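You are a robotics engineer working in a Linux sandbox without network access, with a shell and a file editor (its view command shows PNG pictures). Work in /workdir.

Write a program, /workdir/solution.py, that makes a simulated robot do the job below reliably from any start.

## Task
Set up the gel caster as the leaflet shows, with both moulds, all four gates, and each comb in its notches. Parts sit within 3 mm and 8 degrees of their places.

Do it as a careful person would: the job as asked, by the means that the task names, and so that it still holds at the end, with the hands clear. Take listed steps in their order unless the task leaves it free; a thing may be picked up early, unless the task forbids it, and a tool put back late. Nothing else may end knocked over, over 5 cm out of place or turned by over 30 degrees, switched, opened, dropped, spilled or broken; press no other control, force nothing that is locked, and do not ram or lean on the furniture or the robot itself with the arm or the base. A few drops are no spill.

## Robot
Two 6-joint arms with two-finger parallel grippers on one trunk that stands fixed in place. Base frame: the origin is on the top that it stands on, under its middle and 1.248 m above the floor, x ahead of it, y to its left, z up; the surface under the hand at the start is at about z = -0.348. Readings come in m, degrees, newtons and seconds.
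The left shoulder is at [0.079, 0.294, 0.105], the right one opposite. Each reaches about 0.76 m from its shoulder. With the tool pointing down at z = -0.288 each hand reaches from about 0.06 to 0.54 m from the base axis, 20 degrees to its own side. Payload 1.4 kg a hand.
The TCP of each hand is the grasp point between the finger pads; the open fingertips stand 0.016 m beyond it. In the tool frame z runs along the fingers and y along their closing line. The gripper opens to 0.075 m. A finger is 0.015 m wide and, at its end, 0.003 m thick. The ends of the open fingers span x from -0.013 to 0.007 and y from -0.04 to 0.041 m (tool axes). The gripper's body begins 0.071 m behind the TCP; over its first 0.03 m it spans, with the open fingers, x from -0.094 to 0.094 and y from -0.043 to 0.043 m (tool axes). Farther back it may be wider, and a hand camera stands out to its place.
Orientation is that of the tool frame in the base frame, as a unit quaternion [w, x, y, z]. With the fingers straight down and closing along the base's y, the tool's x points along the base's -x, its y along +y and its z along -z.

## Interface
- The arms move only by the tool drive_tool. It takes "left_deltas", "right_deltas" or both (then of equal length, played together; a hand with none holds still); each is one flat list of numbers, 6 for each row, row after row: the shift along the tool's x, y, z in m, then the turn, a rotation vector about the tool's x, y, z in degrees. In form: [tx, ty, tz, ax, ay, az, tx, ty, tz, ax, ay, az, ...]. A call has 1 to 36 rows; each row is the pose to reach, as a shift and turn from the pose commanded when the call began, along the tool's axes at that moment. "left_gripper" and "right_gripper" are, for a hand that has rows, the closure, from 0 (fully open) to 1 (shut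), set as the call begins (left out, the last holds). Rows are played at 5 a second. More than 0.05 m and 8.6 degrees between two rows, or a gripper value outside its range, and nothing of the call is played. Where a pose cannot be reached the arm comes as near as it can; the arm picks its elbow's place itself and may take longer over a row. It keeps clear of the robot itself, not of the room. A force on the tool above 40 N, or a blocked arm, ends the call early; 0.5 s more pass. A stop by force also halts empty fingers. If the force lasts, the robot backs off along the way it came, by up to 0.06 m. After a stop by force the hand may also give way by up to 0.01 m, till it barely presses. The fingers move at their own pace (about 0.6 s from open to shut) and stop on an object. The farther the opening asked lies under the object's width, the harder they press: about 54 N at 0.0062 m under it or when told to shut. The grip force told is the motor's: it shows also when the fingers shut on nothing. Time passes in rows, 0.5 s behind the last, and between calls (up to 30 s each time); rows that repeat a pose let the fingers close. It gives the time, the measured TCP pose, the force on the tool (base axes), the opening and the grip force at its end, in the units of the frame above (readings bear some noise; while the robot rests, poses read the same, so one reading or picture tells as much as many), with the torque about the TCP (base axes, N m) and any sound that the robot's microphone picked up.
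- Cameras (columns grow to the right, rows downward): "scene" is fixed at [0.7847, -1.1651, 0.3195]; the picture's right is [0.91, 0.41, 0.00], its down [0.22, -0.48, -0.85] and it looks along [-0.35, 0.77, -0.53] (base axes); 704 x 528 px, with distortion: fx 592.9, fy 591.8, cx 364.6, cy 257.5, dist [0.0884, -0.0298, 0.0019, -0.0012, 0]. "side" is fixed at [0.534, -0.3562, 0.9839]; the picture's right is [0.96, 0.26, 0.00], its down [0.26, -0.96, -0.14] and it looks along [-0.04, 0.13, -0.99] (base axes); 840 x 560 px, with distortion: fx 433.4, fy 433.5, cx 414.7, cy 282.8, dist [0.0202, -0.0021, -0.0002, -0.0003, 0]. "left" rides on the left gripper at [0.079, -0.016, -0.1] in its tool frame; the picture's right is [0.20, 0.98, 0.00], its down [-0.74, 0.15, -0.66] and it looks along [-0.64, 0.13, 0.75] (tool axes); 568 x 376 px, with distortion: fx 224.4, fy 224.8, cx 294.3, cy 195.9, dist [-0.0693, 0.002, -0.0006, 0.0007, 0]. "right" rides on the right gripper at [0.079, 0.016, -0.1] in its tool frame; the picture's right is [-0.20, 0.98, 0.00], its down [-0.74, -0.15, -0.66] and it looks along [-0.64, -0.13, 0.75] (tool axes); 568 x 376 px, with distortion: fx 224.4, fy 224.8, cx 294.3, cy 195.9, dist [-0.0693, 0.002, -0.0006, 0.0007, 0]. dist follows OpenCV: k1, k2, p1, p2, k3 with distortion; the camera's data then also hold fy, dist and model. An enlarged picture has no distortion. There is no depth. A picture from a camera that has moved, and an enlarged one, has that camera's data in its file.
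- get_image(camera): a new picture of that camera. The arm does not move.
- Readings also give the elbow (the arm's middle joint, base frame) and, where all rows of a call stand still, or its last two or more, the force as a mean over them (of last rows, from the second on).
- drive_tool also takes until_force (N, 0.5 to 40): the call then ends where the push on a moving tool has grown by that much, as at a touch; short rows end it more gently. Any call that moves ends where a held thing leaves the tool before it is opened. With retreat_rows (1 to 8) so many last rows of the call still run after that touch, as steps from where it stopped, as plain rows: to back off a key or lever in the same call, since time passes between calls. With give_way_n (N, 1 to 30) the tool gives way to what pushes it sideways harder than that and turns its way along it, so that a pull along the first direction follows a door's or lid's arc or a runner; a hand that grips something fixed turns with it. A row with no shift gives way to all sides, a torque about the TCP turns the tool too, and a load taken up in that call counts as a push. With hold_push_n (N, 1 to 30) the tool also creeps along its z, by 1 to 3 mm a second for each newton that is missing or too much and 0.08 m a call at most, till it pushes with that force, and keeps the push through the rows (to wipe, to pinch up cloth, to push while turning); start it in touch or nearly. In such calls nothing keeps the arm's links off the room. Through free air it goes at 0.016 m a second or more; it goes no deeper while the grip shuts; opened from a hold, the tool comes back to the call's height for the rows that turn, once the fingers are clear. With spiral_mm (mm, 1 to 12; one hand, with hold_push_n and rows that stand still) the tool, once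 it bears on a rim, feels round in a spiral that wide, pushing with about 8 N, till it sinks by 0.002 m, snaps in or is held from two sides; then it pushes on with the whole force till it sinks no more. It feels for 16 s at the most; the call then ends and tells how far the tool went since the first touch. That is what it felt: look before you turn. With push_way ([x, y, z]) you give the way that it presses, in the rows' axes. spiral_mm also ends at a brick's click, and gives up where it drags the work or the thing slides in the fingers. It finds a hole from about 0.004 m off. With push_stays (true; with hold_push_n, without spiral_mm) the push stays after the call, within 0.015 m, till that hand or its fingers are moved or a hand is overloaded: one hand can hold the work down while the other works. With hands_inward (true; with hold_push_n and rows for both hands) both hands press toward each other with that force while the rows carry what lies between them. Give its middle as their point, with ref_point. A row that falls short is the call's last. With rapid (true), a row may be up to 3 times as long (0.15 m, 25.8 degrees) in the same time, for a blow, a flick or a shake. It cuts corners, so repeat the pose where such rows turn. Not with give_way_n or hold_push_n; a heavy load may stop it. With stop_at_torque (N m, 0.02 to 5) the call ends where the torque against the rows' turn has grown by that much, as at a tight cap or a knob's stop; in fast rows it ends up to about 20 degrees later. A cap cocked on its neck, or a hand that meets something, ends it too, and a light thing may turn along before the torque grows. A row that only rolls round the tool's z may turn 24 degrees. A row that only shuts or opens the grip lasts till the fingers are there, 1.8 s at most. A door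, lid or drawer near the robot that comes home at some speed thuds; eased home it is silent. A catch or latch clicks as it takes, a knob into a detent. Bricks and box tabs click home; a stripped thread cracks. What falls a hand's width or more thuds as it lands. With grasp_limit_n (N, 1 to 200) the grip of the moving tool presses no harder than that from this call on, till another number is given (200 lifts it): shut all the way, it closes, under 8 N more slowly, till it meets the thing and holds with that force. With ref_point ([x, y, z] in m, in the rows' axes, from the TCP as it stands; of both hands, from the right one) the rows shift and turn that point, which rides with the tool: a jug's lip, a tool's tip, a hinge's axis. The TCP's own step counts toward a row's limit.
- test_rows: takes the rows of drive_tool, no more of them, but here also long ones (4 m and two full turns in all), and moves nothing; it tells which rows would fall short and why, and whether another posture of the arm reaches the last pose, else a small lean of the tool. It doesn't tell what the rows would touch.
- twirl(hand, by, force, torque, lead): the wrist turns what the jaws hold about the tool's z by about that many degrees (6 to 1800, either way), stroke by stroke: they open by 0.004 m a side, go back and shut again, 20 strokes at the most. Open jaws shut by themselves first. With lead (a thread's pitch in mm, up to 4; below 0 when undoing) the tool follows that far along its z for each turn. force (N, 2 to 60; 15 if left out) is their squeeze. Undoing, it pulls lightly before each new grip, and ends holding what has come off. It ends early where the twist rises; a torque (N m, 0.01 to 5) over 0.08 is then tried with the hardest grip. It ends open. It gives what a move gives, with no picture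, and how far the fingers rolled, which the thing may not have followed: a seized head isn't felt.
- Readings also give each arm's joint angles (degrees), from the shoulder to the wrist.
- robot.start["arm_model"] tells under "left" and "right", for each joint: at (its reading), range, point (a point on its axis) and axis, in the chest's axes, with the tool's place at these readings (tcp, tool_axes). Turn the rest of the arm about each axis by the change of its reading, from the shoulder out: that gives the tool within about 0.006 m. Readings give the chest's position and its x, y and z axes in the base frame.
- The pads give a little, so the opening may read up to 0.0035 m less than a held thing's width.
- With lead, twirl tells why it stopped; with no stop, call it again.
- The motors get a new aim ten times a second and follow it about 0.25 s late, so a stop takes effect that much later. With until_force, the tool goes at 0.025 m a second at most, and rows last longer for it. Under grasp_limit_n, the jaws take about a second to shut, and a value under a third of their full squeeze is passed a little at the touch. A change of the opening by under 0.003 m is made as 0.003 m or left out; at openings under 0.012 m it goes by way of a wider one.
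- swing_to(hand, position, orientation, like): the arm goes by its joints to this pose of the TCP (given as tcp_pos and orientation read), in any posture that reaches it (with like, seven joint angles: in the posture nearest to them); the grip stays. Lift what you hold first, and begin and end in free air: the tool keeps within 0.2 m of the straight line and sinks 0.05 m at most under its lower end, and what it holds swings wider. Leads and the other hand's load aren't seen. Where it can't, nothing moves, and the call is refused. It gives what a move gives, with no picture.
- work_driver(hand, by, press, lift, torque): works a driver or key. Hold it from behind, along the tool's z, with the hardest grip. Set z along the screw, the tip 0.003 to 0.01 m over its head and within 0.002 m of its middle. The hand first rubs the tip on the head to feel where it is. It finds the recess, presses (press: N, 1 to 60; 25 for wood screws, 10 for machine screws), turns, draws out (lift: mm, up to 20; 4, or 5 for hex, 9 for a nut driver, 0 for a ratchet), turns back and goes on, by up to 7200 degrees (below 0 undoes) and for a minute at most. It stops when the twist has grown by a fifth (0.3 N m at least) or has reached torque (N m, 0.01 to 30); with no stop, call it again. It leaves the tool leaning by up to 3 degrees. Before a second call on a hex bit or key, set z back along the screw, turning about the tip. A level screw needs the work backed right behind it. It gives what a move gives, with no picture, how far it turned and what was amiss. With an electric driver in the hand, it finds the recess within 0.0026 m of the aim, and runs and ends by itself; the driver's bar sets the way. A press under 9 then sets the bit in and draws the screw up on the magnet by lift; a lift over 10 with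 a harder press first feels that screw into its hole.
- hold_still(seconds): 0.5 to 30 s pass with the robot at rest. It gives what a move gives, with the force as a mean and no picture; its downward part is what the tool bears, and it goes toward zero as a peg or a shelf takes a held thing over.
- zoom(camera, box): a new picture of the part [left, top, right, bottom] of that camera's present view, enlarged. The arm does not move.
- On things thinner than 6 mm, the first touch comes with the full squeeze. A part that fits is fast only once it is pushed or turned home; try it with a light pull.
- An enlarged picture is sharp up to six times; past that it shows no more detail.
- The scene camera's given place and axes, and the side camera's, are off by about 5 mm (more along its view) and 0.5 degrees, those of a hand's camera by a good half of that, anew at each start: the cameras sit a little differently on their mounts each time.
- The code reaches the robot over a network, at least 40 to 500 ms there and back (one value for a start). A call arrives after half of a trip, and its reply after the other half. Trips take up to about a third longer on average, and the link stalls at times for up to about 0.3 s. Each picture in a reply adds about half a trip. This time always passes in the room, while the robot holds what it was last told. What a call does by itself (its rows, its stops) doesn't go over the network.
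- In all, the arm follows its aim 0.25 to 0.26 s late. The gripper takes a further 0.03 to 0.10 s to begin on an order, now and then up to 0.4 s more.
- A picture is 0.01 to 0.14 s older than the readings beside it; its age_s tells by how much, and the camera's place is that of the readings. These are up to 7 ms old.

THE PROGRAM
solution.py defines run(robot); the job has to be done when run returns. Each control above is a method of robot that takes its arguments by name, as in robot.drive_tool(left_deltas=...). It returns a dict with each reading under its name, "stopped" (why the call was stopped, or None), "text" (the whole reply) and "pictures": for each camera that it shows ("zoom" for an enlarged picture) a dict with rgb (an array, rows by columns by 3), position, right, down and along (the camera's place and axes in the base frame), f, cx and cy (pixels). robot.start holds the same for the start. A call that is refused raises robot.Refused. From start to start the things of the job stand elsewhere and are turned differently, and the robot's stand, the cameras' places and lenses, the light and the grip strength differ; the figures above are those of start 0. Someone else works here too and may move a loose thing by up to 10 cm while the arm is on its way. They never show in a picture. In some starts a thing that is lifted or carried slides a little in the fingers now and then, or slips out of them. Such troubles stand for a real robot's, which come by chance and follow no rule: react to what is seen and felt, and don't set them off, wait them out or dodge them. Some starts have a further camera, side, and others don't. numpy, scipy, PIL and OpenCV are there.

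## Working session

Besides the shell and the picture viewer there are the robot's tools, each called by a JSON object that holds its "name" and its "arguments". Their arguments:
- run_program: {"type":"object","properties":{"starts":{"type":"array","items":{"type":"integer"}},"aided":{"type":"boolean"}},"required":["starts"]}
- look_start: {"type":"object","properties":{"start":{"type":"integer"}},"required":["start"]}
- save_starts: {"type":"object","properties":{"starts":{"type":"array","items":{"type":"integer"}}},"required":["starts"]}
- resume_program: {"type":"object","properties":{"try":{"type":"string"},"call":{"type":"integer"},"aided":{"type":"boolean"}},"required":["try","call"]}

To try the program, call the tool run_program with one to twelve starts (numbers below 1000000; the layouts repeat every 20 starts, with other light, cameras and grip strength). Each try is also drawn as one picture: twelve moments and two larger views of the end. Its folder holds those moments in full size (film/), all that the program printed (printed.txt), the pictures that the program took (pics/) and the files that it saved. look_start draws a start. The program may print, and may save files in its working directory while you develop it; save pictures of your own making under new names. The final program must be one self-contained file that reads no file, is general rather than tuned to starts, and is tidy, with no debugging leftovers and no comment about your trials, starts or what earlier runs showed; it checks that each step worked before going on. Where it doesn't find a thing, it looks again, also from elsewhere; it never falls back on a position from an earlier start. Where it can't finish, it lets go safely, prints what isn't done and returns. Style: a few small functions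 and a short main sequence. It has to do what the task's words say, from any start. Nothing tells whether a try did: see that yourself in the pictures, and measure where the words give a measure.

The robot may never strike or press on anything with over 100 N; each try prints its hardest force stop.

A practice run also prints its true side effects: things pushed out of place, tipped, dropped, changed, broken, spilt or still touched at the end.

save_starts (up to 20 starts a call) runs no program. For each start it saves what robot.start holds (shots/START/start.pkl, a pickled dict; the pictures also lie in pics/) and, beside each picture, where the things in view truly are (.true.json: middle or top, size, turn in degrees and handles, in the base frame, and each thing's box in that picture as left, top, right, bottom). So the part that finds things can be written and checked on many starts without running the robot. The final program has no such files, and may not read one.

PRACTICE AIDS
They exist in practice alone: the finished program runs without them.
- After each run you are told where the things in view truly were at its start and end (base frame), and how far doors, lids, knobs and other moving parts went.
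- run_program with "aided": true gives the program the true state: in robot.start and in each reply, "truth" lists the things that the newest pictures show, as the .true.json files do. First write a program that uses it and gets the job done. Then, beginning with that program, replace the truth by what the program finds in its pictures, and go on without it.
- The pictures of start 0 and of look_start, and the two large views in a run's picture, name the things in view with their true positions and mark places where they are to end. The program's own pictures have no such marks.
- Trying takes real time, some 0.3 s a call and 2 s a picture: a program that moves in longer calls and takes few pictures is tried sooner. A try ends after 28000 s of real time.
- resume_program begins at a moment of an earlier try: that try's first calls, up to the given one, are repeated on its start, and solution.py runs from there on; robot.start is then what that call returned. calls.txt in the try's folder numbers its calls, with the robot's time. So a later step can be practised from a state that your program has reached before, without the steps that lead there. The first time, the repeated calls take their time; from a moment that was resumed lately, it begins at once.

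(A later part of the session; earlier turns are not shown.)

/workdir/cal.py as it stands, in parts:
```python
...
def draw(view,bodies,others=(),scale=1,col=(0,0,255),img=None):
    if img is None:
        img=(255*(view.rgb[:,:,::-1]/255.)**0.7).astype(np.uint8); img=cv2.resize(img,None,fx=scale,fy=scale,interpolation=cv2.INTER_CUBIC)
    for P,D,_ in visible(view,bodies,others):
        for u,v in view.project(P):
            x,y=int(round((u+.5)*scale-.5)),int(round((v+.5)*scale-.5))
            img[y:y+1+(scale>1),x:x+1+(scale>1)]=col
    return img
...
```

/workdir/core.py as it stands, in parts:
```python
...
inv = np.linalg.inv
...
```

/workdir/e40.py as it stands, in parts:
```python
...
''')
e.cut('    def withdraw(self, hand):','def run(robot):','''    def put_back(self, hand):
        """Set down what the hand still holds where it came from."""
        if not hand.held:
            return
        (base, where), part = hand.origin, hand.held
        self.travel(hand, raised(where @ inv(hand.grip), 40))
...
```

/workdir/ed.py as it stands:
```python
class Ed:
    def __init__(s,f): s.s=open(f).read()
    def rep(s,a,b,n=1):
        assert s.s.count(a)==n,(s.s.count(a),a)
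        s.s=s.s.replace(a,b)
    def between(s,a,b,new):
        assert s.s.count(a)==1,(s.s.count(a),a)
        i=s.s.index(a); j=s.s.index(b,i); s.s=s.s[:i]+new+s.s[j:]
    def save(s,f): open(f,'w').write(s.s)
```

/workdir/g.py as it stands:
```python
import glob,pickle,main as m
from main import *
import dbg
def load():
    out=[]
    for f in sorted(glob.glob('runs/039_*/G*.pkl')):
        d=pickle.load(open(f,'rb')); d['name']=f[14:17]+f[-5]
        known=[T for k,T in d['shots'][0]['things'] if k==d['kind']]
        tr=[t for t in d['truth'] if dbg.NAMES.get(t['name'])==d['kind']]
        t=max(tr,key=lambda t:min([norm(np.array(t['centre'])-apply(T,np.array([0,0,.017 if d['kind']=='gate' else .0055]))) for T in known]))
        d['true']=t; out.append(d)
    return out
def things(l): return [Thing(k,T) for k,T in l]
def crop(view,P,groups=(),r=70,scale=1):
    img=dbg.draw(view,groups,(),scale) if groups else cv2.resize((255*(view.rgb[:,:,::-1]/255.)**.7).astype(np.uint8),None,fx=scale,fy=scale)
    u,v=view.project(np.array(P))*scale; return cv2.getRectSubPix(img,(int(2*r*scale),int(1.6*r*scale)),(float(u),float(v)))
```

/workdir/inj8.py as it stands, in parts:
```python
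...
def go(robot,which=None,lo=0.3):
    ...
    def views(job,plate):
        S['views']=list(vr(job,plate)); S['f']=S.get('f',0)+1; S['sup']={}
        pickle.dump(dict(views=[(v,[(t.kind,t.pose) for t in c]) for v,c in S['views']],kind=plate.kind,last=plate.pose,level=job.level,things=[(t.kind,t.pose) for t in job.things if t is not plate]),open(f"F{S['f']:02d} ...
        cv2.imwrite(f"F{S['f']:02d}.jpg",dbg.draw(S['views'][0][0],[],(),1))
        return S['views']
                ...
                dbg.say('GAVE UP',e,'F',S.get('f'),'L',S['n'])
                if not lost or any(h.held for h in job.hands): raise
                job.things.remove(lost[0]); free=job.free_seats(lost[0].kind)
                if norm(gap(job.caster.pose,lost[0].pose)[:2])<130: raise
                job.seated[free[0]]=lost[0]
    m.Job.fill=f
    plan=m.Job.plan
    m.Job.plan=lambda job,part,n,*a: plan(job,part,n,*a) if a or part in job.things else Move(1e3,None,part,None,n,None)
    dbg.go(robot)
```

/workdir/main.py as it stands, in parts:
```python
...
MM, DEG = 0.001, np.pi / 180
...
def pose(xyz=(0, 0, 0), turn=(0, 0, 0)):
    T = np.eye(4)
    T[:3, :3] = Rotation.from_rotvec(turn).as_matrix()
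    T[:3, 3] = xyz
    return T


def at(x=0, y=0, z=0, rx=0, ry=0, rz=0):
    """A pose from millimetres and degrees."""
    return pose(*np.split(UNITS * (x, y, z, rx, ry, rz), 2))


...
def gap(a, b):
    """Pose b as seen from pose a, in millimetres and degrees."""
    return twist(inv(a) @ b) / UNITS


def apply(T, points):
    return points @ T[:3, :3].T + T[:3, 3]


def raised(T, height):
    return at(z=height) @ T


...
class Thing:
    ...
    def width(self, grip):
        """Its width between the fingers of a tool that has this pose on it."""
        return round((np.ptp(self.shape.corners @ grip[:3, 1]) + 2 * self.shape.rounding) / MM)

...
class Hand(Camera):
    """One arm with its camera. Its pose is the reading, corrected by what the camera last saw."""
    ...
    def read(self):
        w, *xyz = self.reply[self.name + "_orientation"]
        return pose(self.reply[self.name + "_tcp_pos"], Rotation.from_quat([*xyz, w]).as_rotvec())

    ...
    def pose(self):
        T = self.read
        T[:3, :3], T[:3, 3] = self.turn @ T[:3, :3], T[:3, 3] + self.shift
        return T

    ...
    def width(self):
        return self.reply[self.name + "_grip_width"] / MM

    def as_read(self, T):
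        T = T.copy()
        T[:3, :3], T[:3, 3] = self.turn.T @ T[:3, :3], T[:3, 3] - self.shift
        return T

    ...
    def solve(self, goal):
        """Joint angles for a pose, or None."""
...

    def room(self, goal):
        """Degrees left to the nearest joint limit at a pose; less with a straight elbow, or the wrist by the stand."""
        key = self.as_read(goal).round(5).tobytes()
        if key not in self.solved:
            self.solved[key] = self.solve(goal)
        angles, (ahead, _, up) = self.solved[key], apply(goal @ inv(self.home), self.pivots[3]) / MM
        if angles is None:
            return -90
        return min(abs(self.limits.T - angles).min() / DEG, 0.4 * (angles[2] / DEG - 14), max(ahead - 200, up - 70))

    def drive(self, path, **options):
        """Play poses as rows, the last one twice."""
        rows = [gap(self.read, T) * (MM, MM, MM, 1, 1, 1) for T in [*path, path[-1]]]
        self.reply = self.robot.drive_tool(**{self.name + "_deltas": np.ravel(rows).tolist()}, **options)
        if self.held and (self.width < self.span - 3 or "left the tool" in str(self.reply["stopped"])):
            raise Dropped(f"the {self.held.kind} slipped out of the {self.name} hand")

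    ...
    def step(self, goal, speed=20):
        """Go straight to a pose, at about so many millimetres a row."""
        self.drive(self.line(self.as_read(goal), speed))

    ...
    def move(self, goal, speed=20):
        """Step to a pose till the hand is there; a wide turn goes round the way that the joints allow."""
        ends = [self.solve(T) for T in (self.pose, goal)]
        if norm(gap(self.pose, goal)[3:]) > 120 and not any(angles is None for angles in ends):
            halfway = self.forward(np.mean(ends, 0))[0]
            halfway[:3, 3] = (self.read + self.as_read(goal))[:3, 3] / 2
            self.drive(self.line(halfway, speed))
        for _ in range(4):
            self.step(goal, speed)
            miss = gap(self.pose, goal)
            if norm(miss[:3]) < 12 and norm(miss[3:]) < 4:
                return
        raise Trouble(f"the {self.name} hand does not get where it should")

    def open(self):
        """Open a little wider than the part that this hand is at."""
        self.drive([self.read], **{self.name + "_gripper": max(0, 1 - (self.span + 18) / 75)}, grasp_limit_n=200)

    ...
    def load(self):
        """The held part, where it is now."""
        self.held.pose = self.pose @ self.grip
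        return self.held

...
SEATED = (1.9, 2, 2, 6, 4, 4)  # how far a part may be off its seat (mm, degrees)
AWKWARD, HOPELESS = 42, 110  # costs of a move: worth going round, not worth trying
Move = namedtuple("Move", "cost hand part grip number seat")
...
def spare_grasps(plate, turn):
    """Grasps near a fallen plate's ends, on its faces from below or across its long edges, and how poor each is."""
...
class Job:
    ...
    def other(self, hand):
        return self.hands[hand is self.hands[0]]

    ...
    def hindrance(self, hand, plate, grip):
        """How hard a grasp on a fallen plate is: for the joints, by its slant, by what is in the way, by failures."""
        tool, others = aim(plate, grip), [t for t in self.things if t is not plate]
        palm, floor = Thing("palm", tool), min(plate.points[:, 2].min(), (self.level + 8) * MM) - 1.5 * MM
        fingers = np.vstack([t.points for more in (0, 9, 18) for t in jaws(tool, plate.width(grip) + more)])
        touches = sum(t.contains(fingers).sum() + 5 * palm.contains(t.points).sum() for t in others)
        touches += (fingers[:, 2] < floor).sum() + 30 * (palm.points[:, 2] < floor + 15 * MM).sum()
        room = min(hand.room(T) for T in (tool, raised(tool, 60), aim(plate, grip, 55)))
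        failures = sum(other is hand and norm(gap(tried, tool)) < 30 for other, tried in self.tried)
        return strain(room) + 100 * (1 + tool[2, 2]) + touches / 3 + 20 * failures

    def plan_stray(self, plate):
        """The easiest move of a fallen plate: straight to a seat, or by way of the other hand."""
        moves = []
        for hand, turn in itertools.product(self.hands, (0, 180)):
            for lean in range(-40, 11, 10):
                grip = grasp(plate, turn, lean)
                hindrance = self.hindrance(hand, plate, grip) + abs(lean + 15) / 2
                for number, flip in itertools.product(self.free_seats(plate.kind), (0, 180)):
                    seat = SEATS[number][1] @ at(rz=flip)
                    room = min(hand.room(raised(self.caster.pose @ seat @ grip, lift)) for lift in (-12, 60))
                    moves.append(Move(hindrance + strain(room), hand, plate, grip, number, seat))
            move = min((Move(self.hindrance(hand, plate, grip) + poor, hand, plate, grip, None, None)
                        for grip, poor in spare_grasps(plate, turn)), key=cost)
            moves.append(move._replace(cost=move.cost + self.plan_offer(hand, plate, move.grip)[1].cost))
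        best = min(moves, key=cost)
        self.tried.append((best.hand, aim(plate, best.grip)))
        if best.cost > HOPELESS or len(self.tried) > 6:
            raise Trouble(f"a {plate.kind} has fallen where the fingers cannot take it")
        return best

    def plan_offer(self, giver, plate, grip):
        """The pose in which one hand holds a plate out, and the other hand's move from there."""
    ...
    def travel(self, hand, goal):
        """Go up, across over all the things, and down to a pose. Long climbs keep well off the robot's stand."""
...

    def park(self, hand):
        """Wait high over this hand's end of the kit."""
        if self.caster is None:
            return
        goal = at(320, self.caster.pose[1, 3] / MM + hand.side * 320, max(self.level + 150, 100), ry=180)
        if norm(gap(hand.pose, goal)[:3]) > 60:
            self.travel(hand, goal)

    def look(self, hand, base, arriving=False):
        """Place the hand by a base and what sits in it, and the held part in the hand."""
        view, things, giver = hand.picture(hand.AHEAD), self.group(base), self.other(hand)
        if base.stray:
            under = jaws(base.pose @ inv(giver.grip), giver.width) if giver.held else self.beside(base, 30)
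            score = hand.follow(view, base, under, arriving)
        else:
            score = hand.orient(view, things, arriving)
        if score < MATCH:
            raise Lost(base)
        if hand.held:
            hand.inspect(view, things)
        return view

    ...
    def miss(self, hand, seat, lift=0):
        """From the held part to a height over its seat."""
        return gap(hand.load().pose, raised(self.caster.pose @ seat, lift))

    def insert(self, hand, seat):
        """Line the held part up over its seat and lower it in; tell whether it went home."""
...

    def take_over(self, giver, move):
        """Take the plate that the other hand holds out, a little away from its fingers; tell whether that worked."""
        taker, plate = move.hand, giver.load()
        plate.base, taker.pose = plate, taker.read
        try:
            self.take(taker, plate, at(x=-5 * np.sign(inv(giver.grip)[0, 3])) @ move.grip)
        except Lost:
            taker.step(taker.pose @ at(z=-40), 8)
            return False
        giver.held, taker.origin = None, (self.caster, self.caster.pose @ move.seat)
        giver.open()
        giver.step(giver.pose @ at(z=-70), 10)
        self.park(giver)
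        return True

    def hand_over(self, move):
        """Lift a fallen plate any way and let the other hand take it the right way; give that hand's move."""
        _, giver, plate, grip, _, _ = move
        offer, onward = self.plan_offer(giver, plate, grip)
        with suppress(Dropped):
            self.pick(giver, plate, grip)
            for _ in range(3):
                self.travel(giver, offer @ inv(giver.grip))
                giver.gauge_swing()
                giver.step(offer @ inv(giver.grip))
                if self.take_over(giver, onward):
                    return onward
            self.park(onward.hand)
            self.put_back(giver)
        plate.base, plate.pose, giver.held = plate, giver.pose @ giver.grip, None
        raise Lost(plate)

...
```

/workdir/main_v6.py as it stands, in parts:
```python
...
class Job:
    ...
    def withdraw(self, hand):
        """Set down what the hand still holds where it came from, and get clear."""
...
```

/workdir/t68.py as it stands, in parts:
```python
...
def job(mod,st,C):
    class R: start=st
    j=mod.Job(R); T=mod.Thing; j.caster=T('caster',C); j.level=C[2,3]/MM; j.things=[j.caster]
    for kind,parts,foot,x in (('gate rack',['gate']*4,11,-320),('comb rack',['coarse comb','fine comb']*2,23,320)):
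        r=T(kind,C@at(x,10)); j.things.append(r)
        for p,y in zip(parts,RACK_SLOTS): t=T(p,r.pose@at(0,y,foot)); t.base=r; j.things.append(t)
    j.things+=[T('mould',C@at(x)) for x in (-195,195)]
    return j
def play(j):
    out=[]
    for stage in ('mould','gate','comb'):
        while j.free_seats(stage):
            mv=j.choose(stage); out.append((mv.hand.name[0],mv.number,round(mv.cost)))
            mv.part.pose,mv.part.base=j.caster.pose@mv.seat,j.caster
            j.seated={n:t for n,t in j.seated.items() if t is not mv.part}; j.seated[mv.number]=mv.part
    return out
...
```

View /workdir/runs/042_start764/film.png

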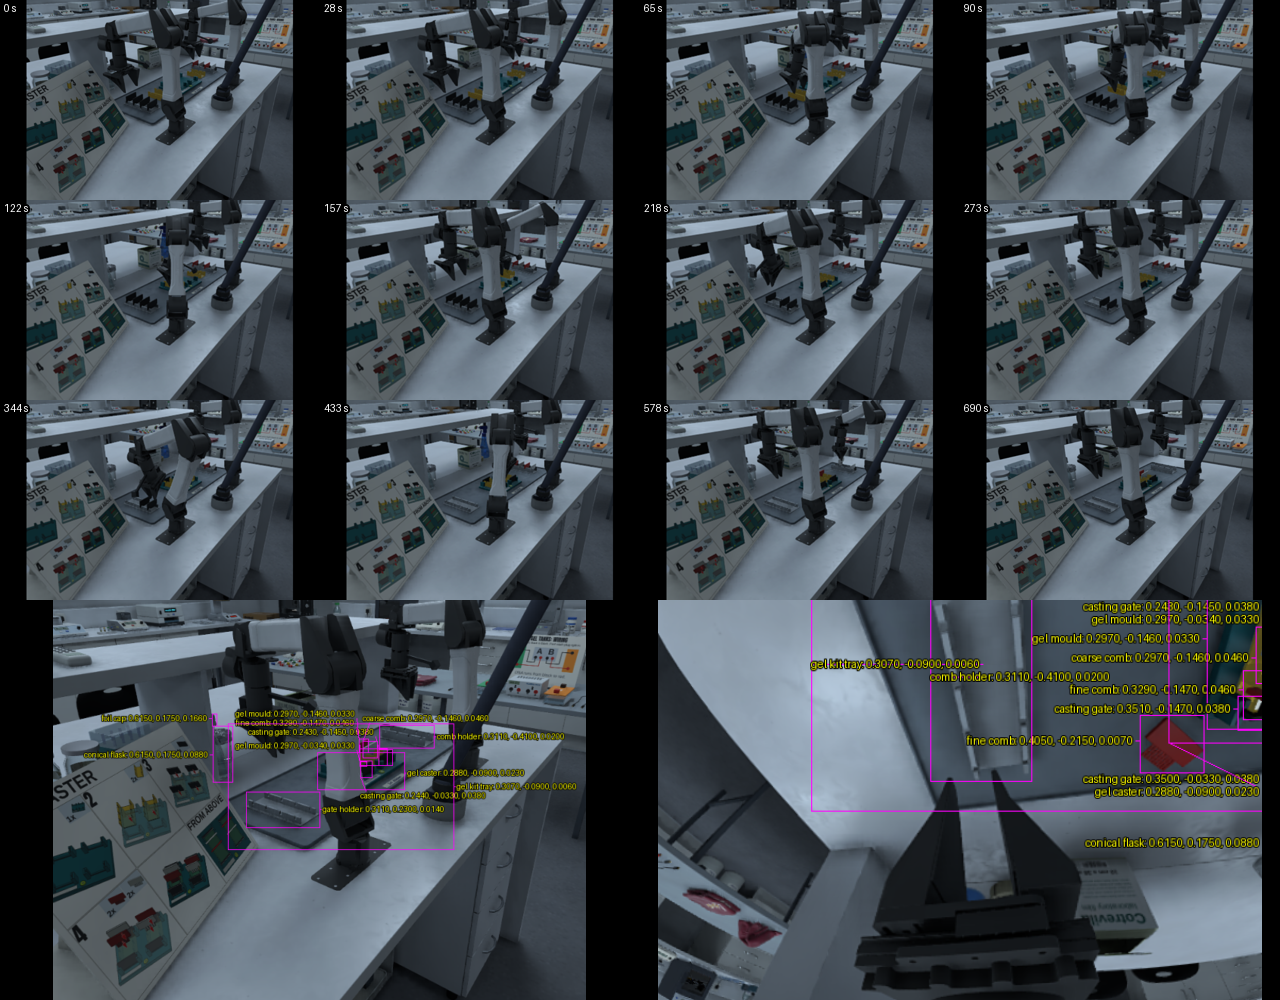

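```bash
cd /workdir && sed -n '270,272p' runs/042_start764/calls.txt | cut -c1-400; grep -l "leant" runs/*/log.txt | tr '\n' ' '; grep -h "leant" runs/0[0-3]*/log.txt | cut -c1-200 | head -8; cat t68.py | head -30
```

```text
270 502.6 s drive_tool
271 503.7 s drive_tool
272 504.7 s drive_tool
runs/038_start706/log.txt runs/041_start749/log.txt runs/042_start764/log.txt runs/042_start769/log.txt    #188 t400 r rows 9 d [-1.1 5.8 24.9 7.4 1.2 -0.3] F [0.5 -0.3 1.5] w 52.4 g 0  the right forearm leant on something, up to 20 N
   #195 t413 r rows 6 d [3.5 -29.6 -59.3 -0.0 -0.0 0.0] F [0.9 1.0 1.8] w 52.4 g 0 stopped in row 6 (right hand): the arm was blocked; the commanded pose is now the measured one the right forearm lean
   #196 t414 r rows 3 d [1.7 -4.8 -17.1 -0.5 0.2 0.1] F [0.0 0.2 -0.3] w 52.4 g 0 stopped in row 3 (right hand): the arm was blocked (forearm on something outside); the commanded pose is now the measu
   #197 t416 r rows 2 d [2.2 3.3 -14.1 -1.6 0.3 -0.3] F [2.5 -0.4 0.6] w 52.4 g 0 stopped in row 2 (right hand): the arm was blocked (forearm on something outside); the commanded pose is now the measu
   #198 t417 r rows 2 d [1.7 5.8 -12.1 -1.7 0.2 -0.5] F [1.3 0.7 2.1] w 52.4 g 0 stopped in row 2 (right hand): the arm was blocked (forearm on something outside); the commanded pose is now the measur
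   #199 t419 r rows 2 d [0.0 0.0 0.0 0.0 0.0 -0.0] F [1.3 -1.5 1.8] w 23.4 g 0  the right forearm leant on something, up to 8 N hardest press of base, trunk or arm so far: 39 N stops so far: 5, the ha
   #200 t420 r rows 2 d [0.3 -2.8 -5.1 0.0 0.0 -0.0] F [2.9 -0.4 -5.3] w 23.4 g 0  the right forearm leant on something, up to 16 N hardest press of base, trunk or arm so far: 39 N stops so far: 5, th
   #201 t423 r rows 10 d [184.2 60.1 -29.5 -27.8 1.3 26.1] F [-1.1 0.3 -1.0] w 23.4 g 0  the right forearm leant on something, up to 14 N hardest press of base, trunk or arm so far: 39 N stops so far:
import pickle,glob,json,time,main as m, main_v9 as o, dbg
from main import *
from g import load
np.set_printoptions(precision=0,suppress=True)
def job(mod,st,C):
    class R: start=st
    j=mod.Job(R); T=mod.Thing; j.caster=T('caster',C); j.level=C[2,3]/MM; j.things=[j.caster]
    for kind,parts,foot,x in (('gate rack',['gate']*4,11,-320),('comb rack',['coarse comb','fine comb']*2,23,320)):
        r=T(kind,C@at(x,10)); j.things.append(r)
        for p,y in zip(parts,RACK_SLOTS): t=T(p,r.pose@at(0,y,foot)); t.base=r; j.things.append(t)
    j.things+=[T('mould',C@at(x)) for x in (-195,195)]
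    return j
def play(j):
    out=[]
    for stage in ('mould','gate','comb'):
        while j.free_seats(stage):
            mv=j.choose(stage); out.append((mv.hand.name[0],mv.number,round(mv.cost)))
            mv.part.pose,mv.part.base=j.caster.pose@mv.seat,j.caster
            j.seated={n:t for n,t in j.seated.items() if t is not mv.part}; j.seated[mv.number]=mv.part
    return out
st=pickle.load(open(sorted(glob.glob('shots/*/start.pkl'))[0],'rb'))
if __name__=='__main__':
  for C in ():
    a,b=play(job(m,st,C)),play(job(o,st,C)); print(a==b,[(x,y) for x,y in zip(a,b) if x!=y])
  for d,r in zip(load(),pickle.load(open('v/found.pkl','rb'))):
    th=[Thing(k,T) for k,T in d['shots'][0]['things']]; j=job(m,st,th[0].pose); j.things=th; T=max(r,key=lambda a:a[1])[0]; p=Thing(d['kind'],T)
    T = T @ at(z=p.height, ry=180) if p.kind == "gate" and T[2, 2] < 0 else T
    p.pose = T @ at(rz=180) if T[2, 1] < 0 else T
    t=time.time(); mv=j.plan_stray(p)
    print(d['name'],d['kind'][0],d['true']['tilt'],p.middle[:3,3]/MM,'cost %.0f'%mv.cost,'faces' if mv.seat is not None else 'edges' if p.width(mv.grip)>10 else 'under',mv.seat is None and 'onward %.0f'%j.plan_offer(mv.hand,p,mv.grip)[1].cost or '','%.0fs'%(time.time()-t))
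```

```bash
cd /workdir && cat > t74.py <<'E'
import pickle,glob,re,main as m
from main import *
np.set_printoptions(precision=0,suppress=True)
st=pickle.load(open(sorted(glob.glob('shots/*/start.pkl'))[0],'rb'))
class R: start=st
H={n:Hand(R,n) for n in('left','right')}
def wrist(h,T): return apply(T@inv(h.home),h.pivots[3])/MM
print('pivots',H['right'].pivots/MM, 'home',H['right'].home[:3,3]/MM)
for run in sorted(glob.glob('runs/0[234]*')):
    s=int(run.split('start')[1])
    try: L=open(run+'/log.txt').read().split('\n')
    except OSError: continue
    if s%5!=4 and 'leant' not in ''.join(L): continue
    T={}; free=[]; hit=[]; inj=False
    for l in L:
        inj|='INJECT' in l
        mm=re.match(r' L(\d+) #\d+ (\w)',l)
        if mm:
            try: d=pickle.load(open(f'{run}/L{int(mm[1]):03d}.pkl','rb')); T[mm[2]]=d['read']
            except Exception: pass
        mm=re.match(r'   #(\d+) t\d+ (\w) rows \d+ d \[(.*?)\]',l)
        if mm and mm[2] in T:
            h=H['left' if mm[2]=='l' else 'right']; T[mm[2]]=T[mm[2]]@at(*map(float,mm[3].split())); w=wrist(h,T[mm[2]])
            if 'leant' in l: hit.append(w); del T[mm[2]]
            elif 'reach' in l or 'stopped' in l: del T[mm[2]]
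            elif w[2]>200: free.append(w)
    free=np.array(free)
    if len(free): print(run[5:],'inj' if inj else '','farthest',free[free[:,0].argmax()],'hi',free[(free[:,0]+free[:,2]).argmax()],'hits',*hit[:3])
E
python3 t74.py | cut -c1-170 | tail -48
```

```text
pivots [[  60. -300.   64.]
 [  77. -289.  105.]
 [ 149. -242.  355.]
 [ 360. -105.  361.]
 [ 394.  -83.  287.]
 [ 360. -104.  251.]] home [ 316. -104.  120.]
020_start114  farthest [ 374. -228.  339.] hi [ 374. -228.  339.] hits
020_start124  farthest [ 389. -382.  344.] hi [ 377. -412.  391.] hits
020_start144  farthest [ 390. -382.  346.] hi [ 377. -411.  391.] hits
021_start209 inj farthest [ 374. -328.  365.] hi [369. 335. 395.] hits
023_start304  farthest [ 391. -384.  293.] hi [ 378. -413.  391.] hits
023_start309  farthest [380. 312. 347.] hi [372. 337. 393.] hits
023_start314  farthest [ 363. -246.  339.] hi [355.  53. 398.] hits
024_start224 inj farthest [ 378. -238.  364.] hi [ 377. -410.  390.] hits
024_start234 inj farthest [ 372. -234.  341.] hi [ 372. -234.  341.] hits
024_start239 inj farthest [377. 331. 392.] hi [377. 331. 392.] hits
025_start314  farthest [ 373. -225.  340.] hi [ 370. -227.  343.] hits
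025_start319  farthest [384. 303. 362.] hi [371. 328. 394.] hits
025_start344  farthest [ 441. -149.  277.] hi [ 379. -408.  390.] hits
027_start424 inj farthest [ 378. -412.  391.] hi [ 378. -412.  391.] hits
027_start449 inj farthest [381. 352. 341.] hi [370. 335. 396.] hits
032_start609 inj farthest [387. 291. 353.] hi [ 364. -307.  394.] hits
033_start624 inj farthest [ 391. -384.  319.] hi [ 381. -411.  392.] hits
033_start629 inj farthest [370. 334. 396.] hi [370. 334. 396.] hits
033_start639 inj farthest [384. 326. 316.] hi [370. 326. 394.] hits
036_start664  farthest [ 423. -282.  340.] hi [ 423. -275.  362.] hits
036_start669  farthest [379. 308. 319.] hi [369. 338. 394.] hits
037_start689 inj farthest [416. -58. 326.] hi [415. -56. 366.] hits
038_start704 inj farthest [ 380. -412.  390.] hi [ 380. -412.  390.] hits
038_start706 inj farthest [368. 259. 341.] hi [368. 259. 341.] hits [ 140. -199.  -86.]
038_start709 inj farthest [ 404. -131.  374.] hi [ 404. -131.  374.] hits
039_start724  farthest [ 418. -265.  369.] hi [ 418. -265.  369.] hits
039_start729  farthest [417. 158. 372.] hi [417. 158. 372.] hits
040_start704 inj farthest [ 407. -193.  369.] hi [ 407. -193.  369.] hits
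040_start709 inj farthest [419. -91. 373.] hi [419. -91. 373.] hits
041_start744 inj farthest [408. 182. 410.] hi [408. 182. 410.] hits
041_start749 inj farthest [429. 126. 371.] hi [380. 226. 426.] hits [355.  37. 369.]
042_start764 inj farthest [ 391. -372.  346.] hi [ 379. -411.  392.] hits [ 449. -232.  366.]
042_start769 inj farthest [475. -84. 301.] hi [429. 125. 372.] hits [465. -66. 354.]
```

```bash
cd /workdir && cat > e4.py <<'E'
from ed import Ed
e=Ed('main.py')
e.between('    def room(self','    def drive(self','''    def room(self, goal):
        """Degrees left to the nearest joint limit at a pose, or less if the elbow or wrist is badly placed."""
        key = self.as_read(goal).round(5).tobytes()
        if key not in self.solved:
            self.solved[key] = self.solve(goal)
        angles = self.solved[key]
        if angles is None:
            return -90
        ahead, _, up = apply(goal @ inv(self.home), self.pivots[3]) / MM
        off_stand, off_shelf = max(ahead - 200, up - 70), max(425 - ahead, 310 - up)
        return min(abs(self.limits.T - angles).min() / DEG, 0.4 * (angles[2] / DEG - 14), off_stand, off_shelf)

''')
e.rep('''            if norm(miss[:3]) < 12 and norm(miss[3:]) < 4:
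                return
''','''            if norm(miss[:3]) < 12 and norm(miss[3:]) < 4:
                return
            if self.reply["stopped"]:
                break
''')
e.rep('(tool, raised(tool, 60), aim','(tool, raised(tool, 100), aim')
e.rep('AWKWARD, HOPELESS = 42, 110  # costs of a move: worth going round, not worth trying','AWKWARD, RISKY, HOPELESS = 42, 65, 110  # costs of a move')
e.rep('if best.cost > HOPELESS or len(self.tried) > 6:','if best.cost > RISKY or len(self.tried) > 6:')
e.save('main.py')
E
python3 e4.py; cat > t75.py <<'E'
from t68 import *
for C in [at(353,y,-344,rz=90) for y in (-60,40,90)]+[at(403,y,-344,rz=90) for y in (-10,40)]+[at(297,y,4,rz=-90) for y in (-90,10,90)]:
    a,b=play(job(m,st,C)),play(job(o,st,C)); print(a==b,[(x,y) for x,y in zip(a,b) if x!=y],end=' ')
    j=job(m,st,C); p=Thing('fine comb',at()); out=[]
    for giver in j.hands:
      taker=j.other(giver)
      for turn in (0,180):
        for grip,poor in spare_grasps(p,turn):
          if poor==(20 if p.width(grip)<10 else 14):
            offer,mv=j.plan_offer(giver,p,grip)
            if mv.cost>45: continue
            goal=offer@mv.grip@at(z=-55); r=[]
            for lean in (0,-20,-40):
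                P=at(320,C[1,3]/MM+taker.side*320,max(j.level+150,100),ry=180+lean); way=gap(P,goal)
                r.append(round(min(taker.room(P@at(*way*s)) for s in np.linspace(0,1,15))))
            out.append(('u' if p.width(grip)<10 else 'e')+'%d/%d/%d'%tuple(r))
    print(*out)
E
python3 t75.py
```

```text
True [] u3/10/10 e17/37/38 u-90/10/10 e17/36/29 u7/7/7 e17/24/24 u7/7/7 e17/24/24 u8/8/8 e18/24/24 u8/8/8 e18/24/24 u-7/10/10 e18/37/31 u7/10/10 e18/37/37
True [] u7/10/10 e18/37/37 u-7/10/10 e18/37/30 u7/7/7 e18/24/24 u7/7/7 e18/24/24 u8/8/8 e18/24/24 u8/8/8 e18/24/24 u-7/10/10 e18/36/29 u4/10/10 e18/37/37
True [] u7/10/10 e18/37/38 u-7/10/10 e18/37/32 u7/7/7 e18/24/24 u7/7/7 e18/24/24 u6/8/8 e17/24/24 u6/8/8 e17/24/24 u-90/9/10 e17/36/29 u1/10/10 e17/36/38
True [] u6/10/10 e18/37/37 u-7/10/10 e18/37/29 u7/7/7 e18/24/24 u7/7/7 e18/24/24 u8/8/8 e18/24/24 u8/8/8 e18/24/24 u-7/10/10 e18/37/29 u7/10/10 e18/37/36
True [] u7/10/10 e18/37/37 u-7/10/10 e18/37/30 u7/7/7 e18/24/24 u7/7/7 e18/24/24 u8/8/8 e18/24/24 u8/8/8 e18/24/24 u-7/10/10 e18/36/29 u4/10/10 e18/37/37
True [] u-90/7/10 e5/20/32 u-90/-1/10 e5/20/32 u-90/7/7 e4/17/22 u-90/7/7 e3/13/13 u5/8/8 e5/23/23 u5/8/8 e5/24/34 u-13/-1/10 e5/24/39 u5/21/21 e5/24/39
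True [] u1/15/15 e6/24/36 u-90/-1/10 e6/24/36 u4/7/7 e6/23/31 u4/7/7 e6/13/13 u3/8/8 e5/13/13 u3/8/8 e6/23/31 u-90/-1/10 e6/24/36 u0/15/15 e6/24/36
True [] u5/21/21 e5/24/39 u-13/-1/10 e5/24/39 u5/7/7 e5/24/34 u5/7/7 e5/23/23 u-90/8/8 e3/13/13 u-90/8/8 e4/17/22 u-90/-1/10 e5/20/32 u-90/7/10 e5/20/32
```

```bash
cd /workdir && cat > e5.py <<'E'
from ed import Ed
e=Ed('main.py')
e.between('    def park(self','    def look(self','''    def park(self, hand, lean=0):
        """Wait high over this hand's end of the kit."""
        if self.caster is None:
            return
        goal = at(320, self.caster.pose[1, 3] / MM + hand.side * 320, max(self.level + 150, 100), ry=180 + lean)
        if lean or norm(gap(hand.pose, goal)[:3]) > 60:
            self.travel(hand, goal)

''')
e.rep('''        plate.base, taker.pose = plate, taker.read
''','''        plate.base, taker.pose = plate, taker.read
        self.park(taker, -40)
''')
e.rep('''            taker.step(taker.pose @ at(z=-40), 8)
            return False
''','''            self.withdraw(taker)
            return False
''')
e.rep('''        giver.step(giver.pose @ at(z=-70), 10)
        self.park(giver)
''','''        self.withdraw(giver)
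''')
e.rep('''            self.park(onward.hand)
''','')
e.rep('''    def take_over(self''','''    def withdraw(self, hand):
        hand.step(hand.pose @ at(z=-60), 10)
        self.park(hand, -40)

    def take_over(self''')
e.save('main.py')
E
python3 e5.py; grep -n -B9 -A3 "PASSED # 195" runs/042_start769/log.txt | cut -c1-150;  grep -n -B7 -A7 "PASSED # 552" runs/042_start772/log.txt | cut -c1-150; grep -n "PASSED" -A3 runs/042_start7*/log.txt | grep "held" | cut -c1-150
```

```text
224- L62 #189 r gate sc 0.72 corr [-2.4 -5.3 0.0] base [328.0 2.5 24.7] hand [1.2 -4.2 -0.1 0.3 -1.2 -0.1]
225-   #190 t430 r rows 9 d [-1.2 4.2 0.5 -0.3 1.2 0.1] F [0.2 -1.0 1.4] w 23.3 g 0  
226-    refined 0.66 -> 0.72
227- L63 #191 r finger+ sc 0.72 corr [-1.8 -6.0 0.6] base [291.2 1.6 -65.3] hand [-0.2 1.4 -1.3 -0.1 0.6 0.0]
228- L64 #191 r gate sc 0.71 corr [-1.8 -6.0 0.6] base [327.9 1.3 24.3] hand [-0.4 1.3 -0.8 -0.1 0.1 -0.0]
229-   #192 t433 r rows 2 d [-0.0 0.0 0.0 0.0 0.0 0.0] F [-2.0 -2.9 0.1] w 4.4 g 33  
230-   #193 t434 l rows 2 d [0.0 -0.0 0.0 0.0 0.0 -0.0] F [1.0 -1.9 0.2] w 51.4 g 0  
231-   #194 t437 l rows 8 d [0.0 0.0 -70.0 -0.0 0.0 0.0] F [1.8 -0.9 0.7] w 51.4 g 0  
232-   #195 t441 l rows 17 d [-175.5 216.3 -130.3 -51.9 44.7 10.0] F [-1.8 -1.0 -1.0] w 51.4 g 0  
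233: PASSED # 195
234-PLACE right [56.0 -53.5 17.0]
235-   #196 t443 r rows 19 d [98.7 -9.7 -2.7 12.0 40.1 -65.2] F [-1.1 -1.3 -1.6] w 0.0 g 42 stopped in row 10 (right hand): the held thing left the to
236-RELEASE caster [28.3 -34.3 86.3 8.2 -19.0 -29.7]
748- L226 #547 r finger+ sc 0.70 corr [6.9 -5.5 -6.6] base [374.6 -9.7 -9.7] hand [-0.5 0.9 0.1 -0.1 0.1 -0.1]
749- L227 #547 r fine comb sc 0.78 corr [6.9 -5.5 -6.6] base [397.6 -0.1 -10.3] hand [0.2 0.8 0.3 -0.3 0.1 -0.1]
750-   #548 t1471 r rows 2 d [-0.0 0.0 0.0 -0.0 0.0 0.0] F [-3.2 -1.6 0.2] w 4.2 g 34  
751-   #549 t1473 l rows 2 d [0.0 0.0 0.0 0.0 0.0 -0.0] F [-0.5 0.3 -0.6] w 23.1 g 0  
752-   #550 t1475 l rows 8 d [0.0 0.0 -70.0 -0.0 -0.0 0.0] F [1.3 -1.6 -0.6] w 23.1 g 0  
753-   #551 t1479 l rows 18 d [48.1 -14.3 -148.1 -2.2 54.9 -53.0] F [-1.5 -0.2 -1.1] w 23.1 g 0  
754-   #552 t1484 l rows 18 d [125.4 80.9 -52.8 -11.4 53.4 -48.5] F [-1.2 -0.9 -1.1] w 23.1 g 0  
755: PASSED # 552
756-PLACE right [56.0 32.0 36.0]
757-   #553 t1487 r rows 14 d [-74.7 -181.6 87.1 31.0 -5.0 -48.8] F [-1.1 -1.4 0.3] w 4.2 g 33  
758-   #554 t1492 r rows 19 d [67.8 -107.1 174.9 26.8 28.8 -67.4] F [-1.3 -2.9 1.1] w 4.2 g 33  
759- L228 #555 r caster sc 0.74 corr [-3.1 -2.1 -1.7] base [340.9 45.5 85.1]
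760-    held 0.77 [-11.8 -12.4 45.4 -2.7 -2.1 4.6] slid [1.0 0.2 -4.5 -0.1 -3.5 0.0]
761-   #556 t1501 r rows 9 d [-8.7 9.9 19.9 -1.8 2.1 5.0] F [1.2 0.6 0.4] w 0.0 g 42 stopped in row 5 (right hand): the held thing left the tool; the 
762-RELEASE caster [-3.4 -2.7 36.6 -0.1 0.1 1.5]
runs/042_start769/log.txt-235-   #196 t443 r rows 19 d [98.7 -9.7 -2.7 12.0 40.1 -65.2] F [-1.1 -1.3 -1.6] w 0.0 g 42 stopped in row 10 (right hand): 
```

```bash
cd /workdir && python3 -c "import main" && cp main.py main_r6.py && rm -f runs/0[0-3]*/L*.pkl && python3 - <<'E'
from ed import Ed
e=Ed('inj8.py')
e.between("        pickle.dump(dict(views","        cv2.imwrite(f\"F{S['f']:02d}.jpg\",dbg.draw(S['views'][0][0],[],(),1))","")
e.rep("    dbg.go(robot)","    dbg.go(robot)\n    import re; print('press',max([0]+[int(x) for x in re.findall(r'(?:up to|so far:) (\\d+) N',open('log.txt').read())]))")
e.save('inj8.py')
E
cat > solution.py <<'E'
import sys; sys.path.insert(0,'/workdir')
import inj8
def run(robot): inj8.go(robot,lo=0.15)
E
python3 -c "import inj8"
```

```text
(no output)
```

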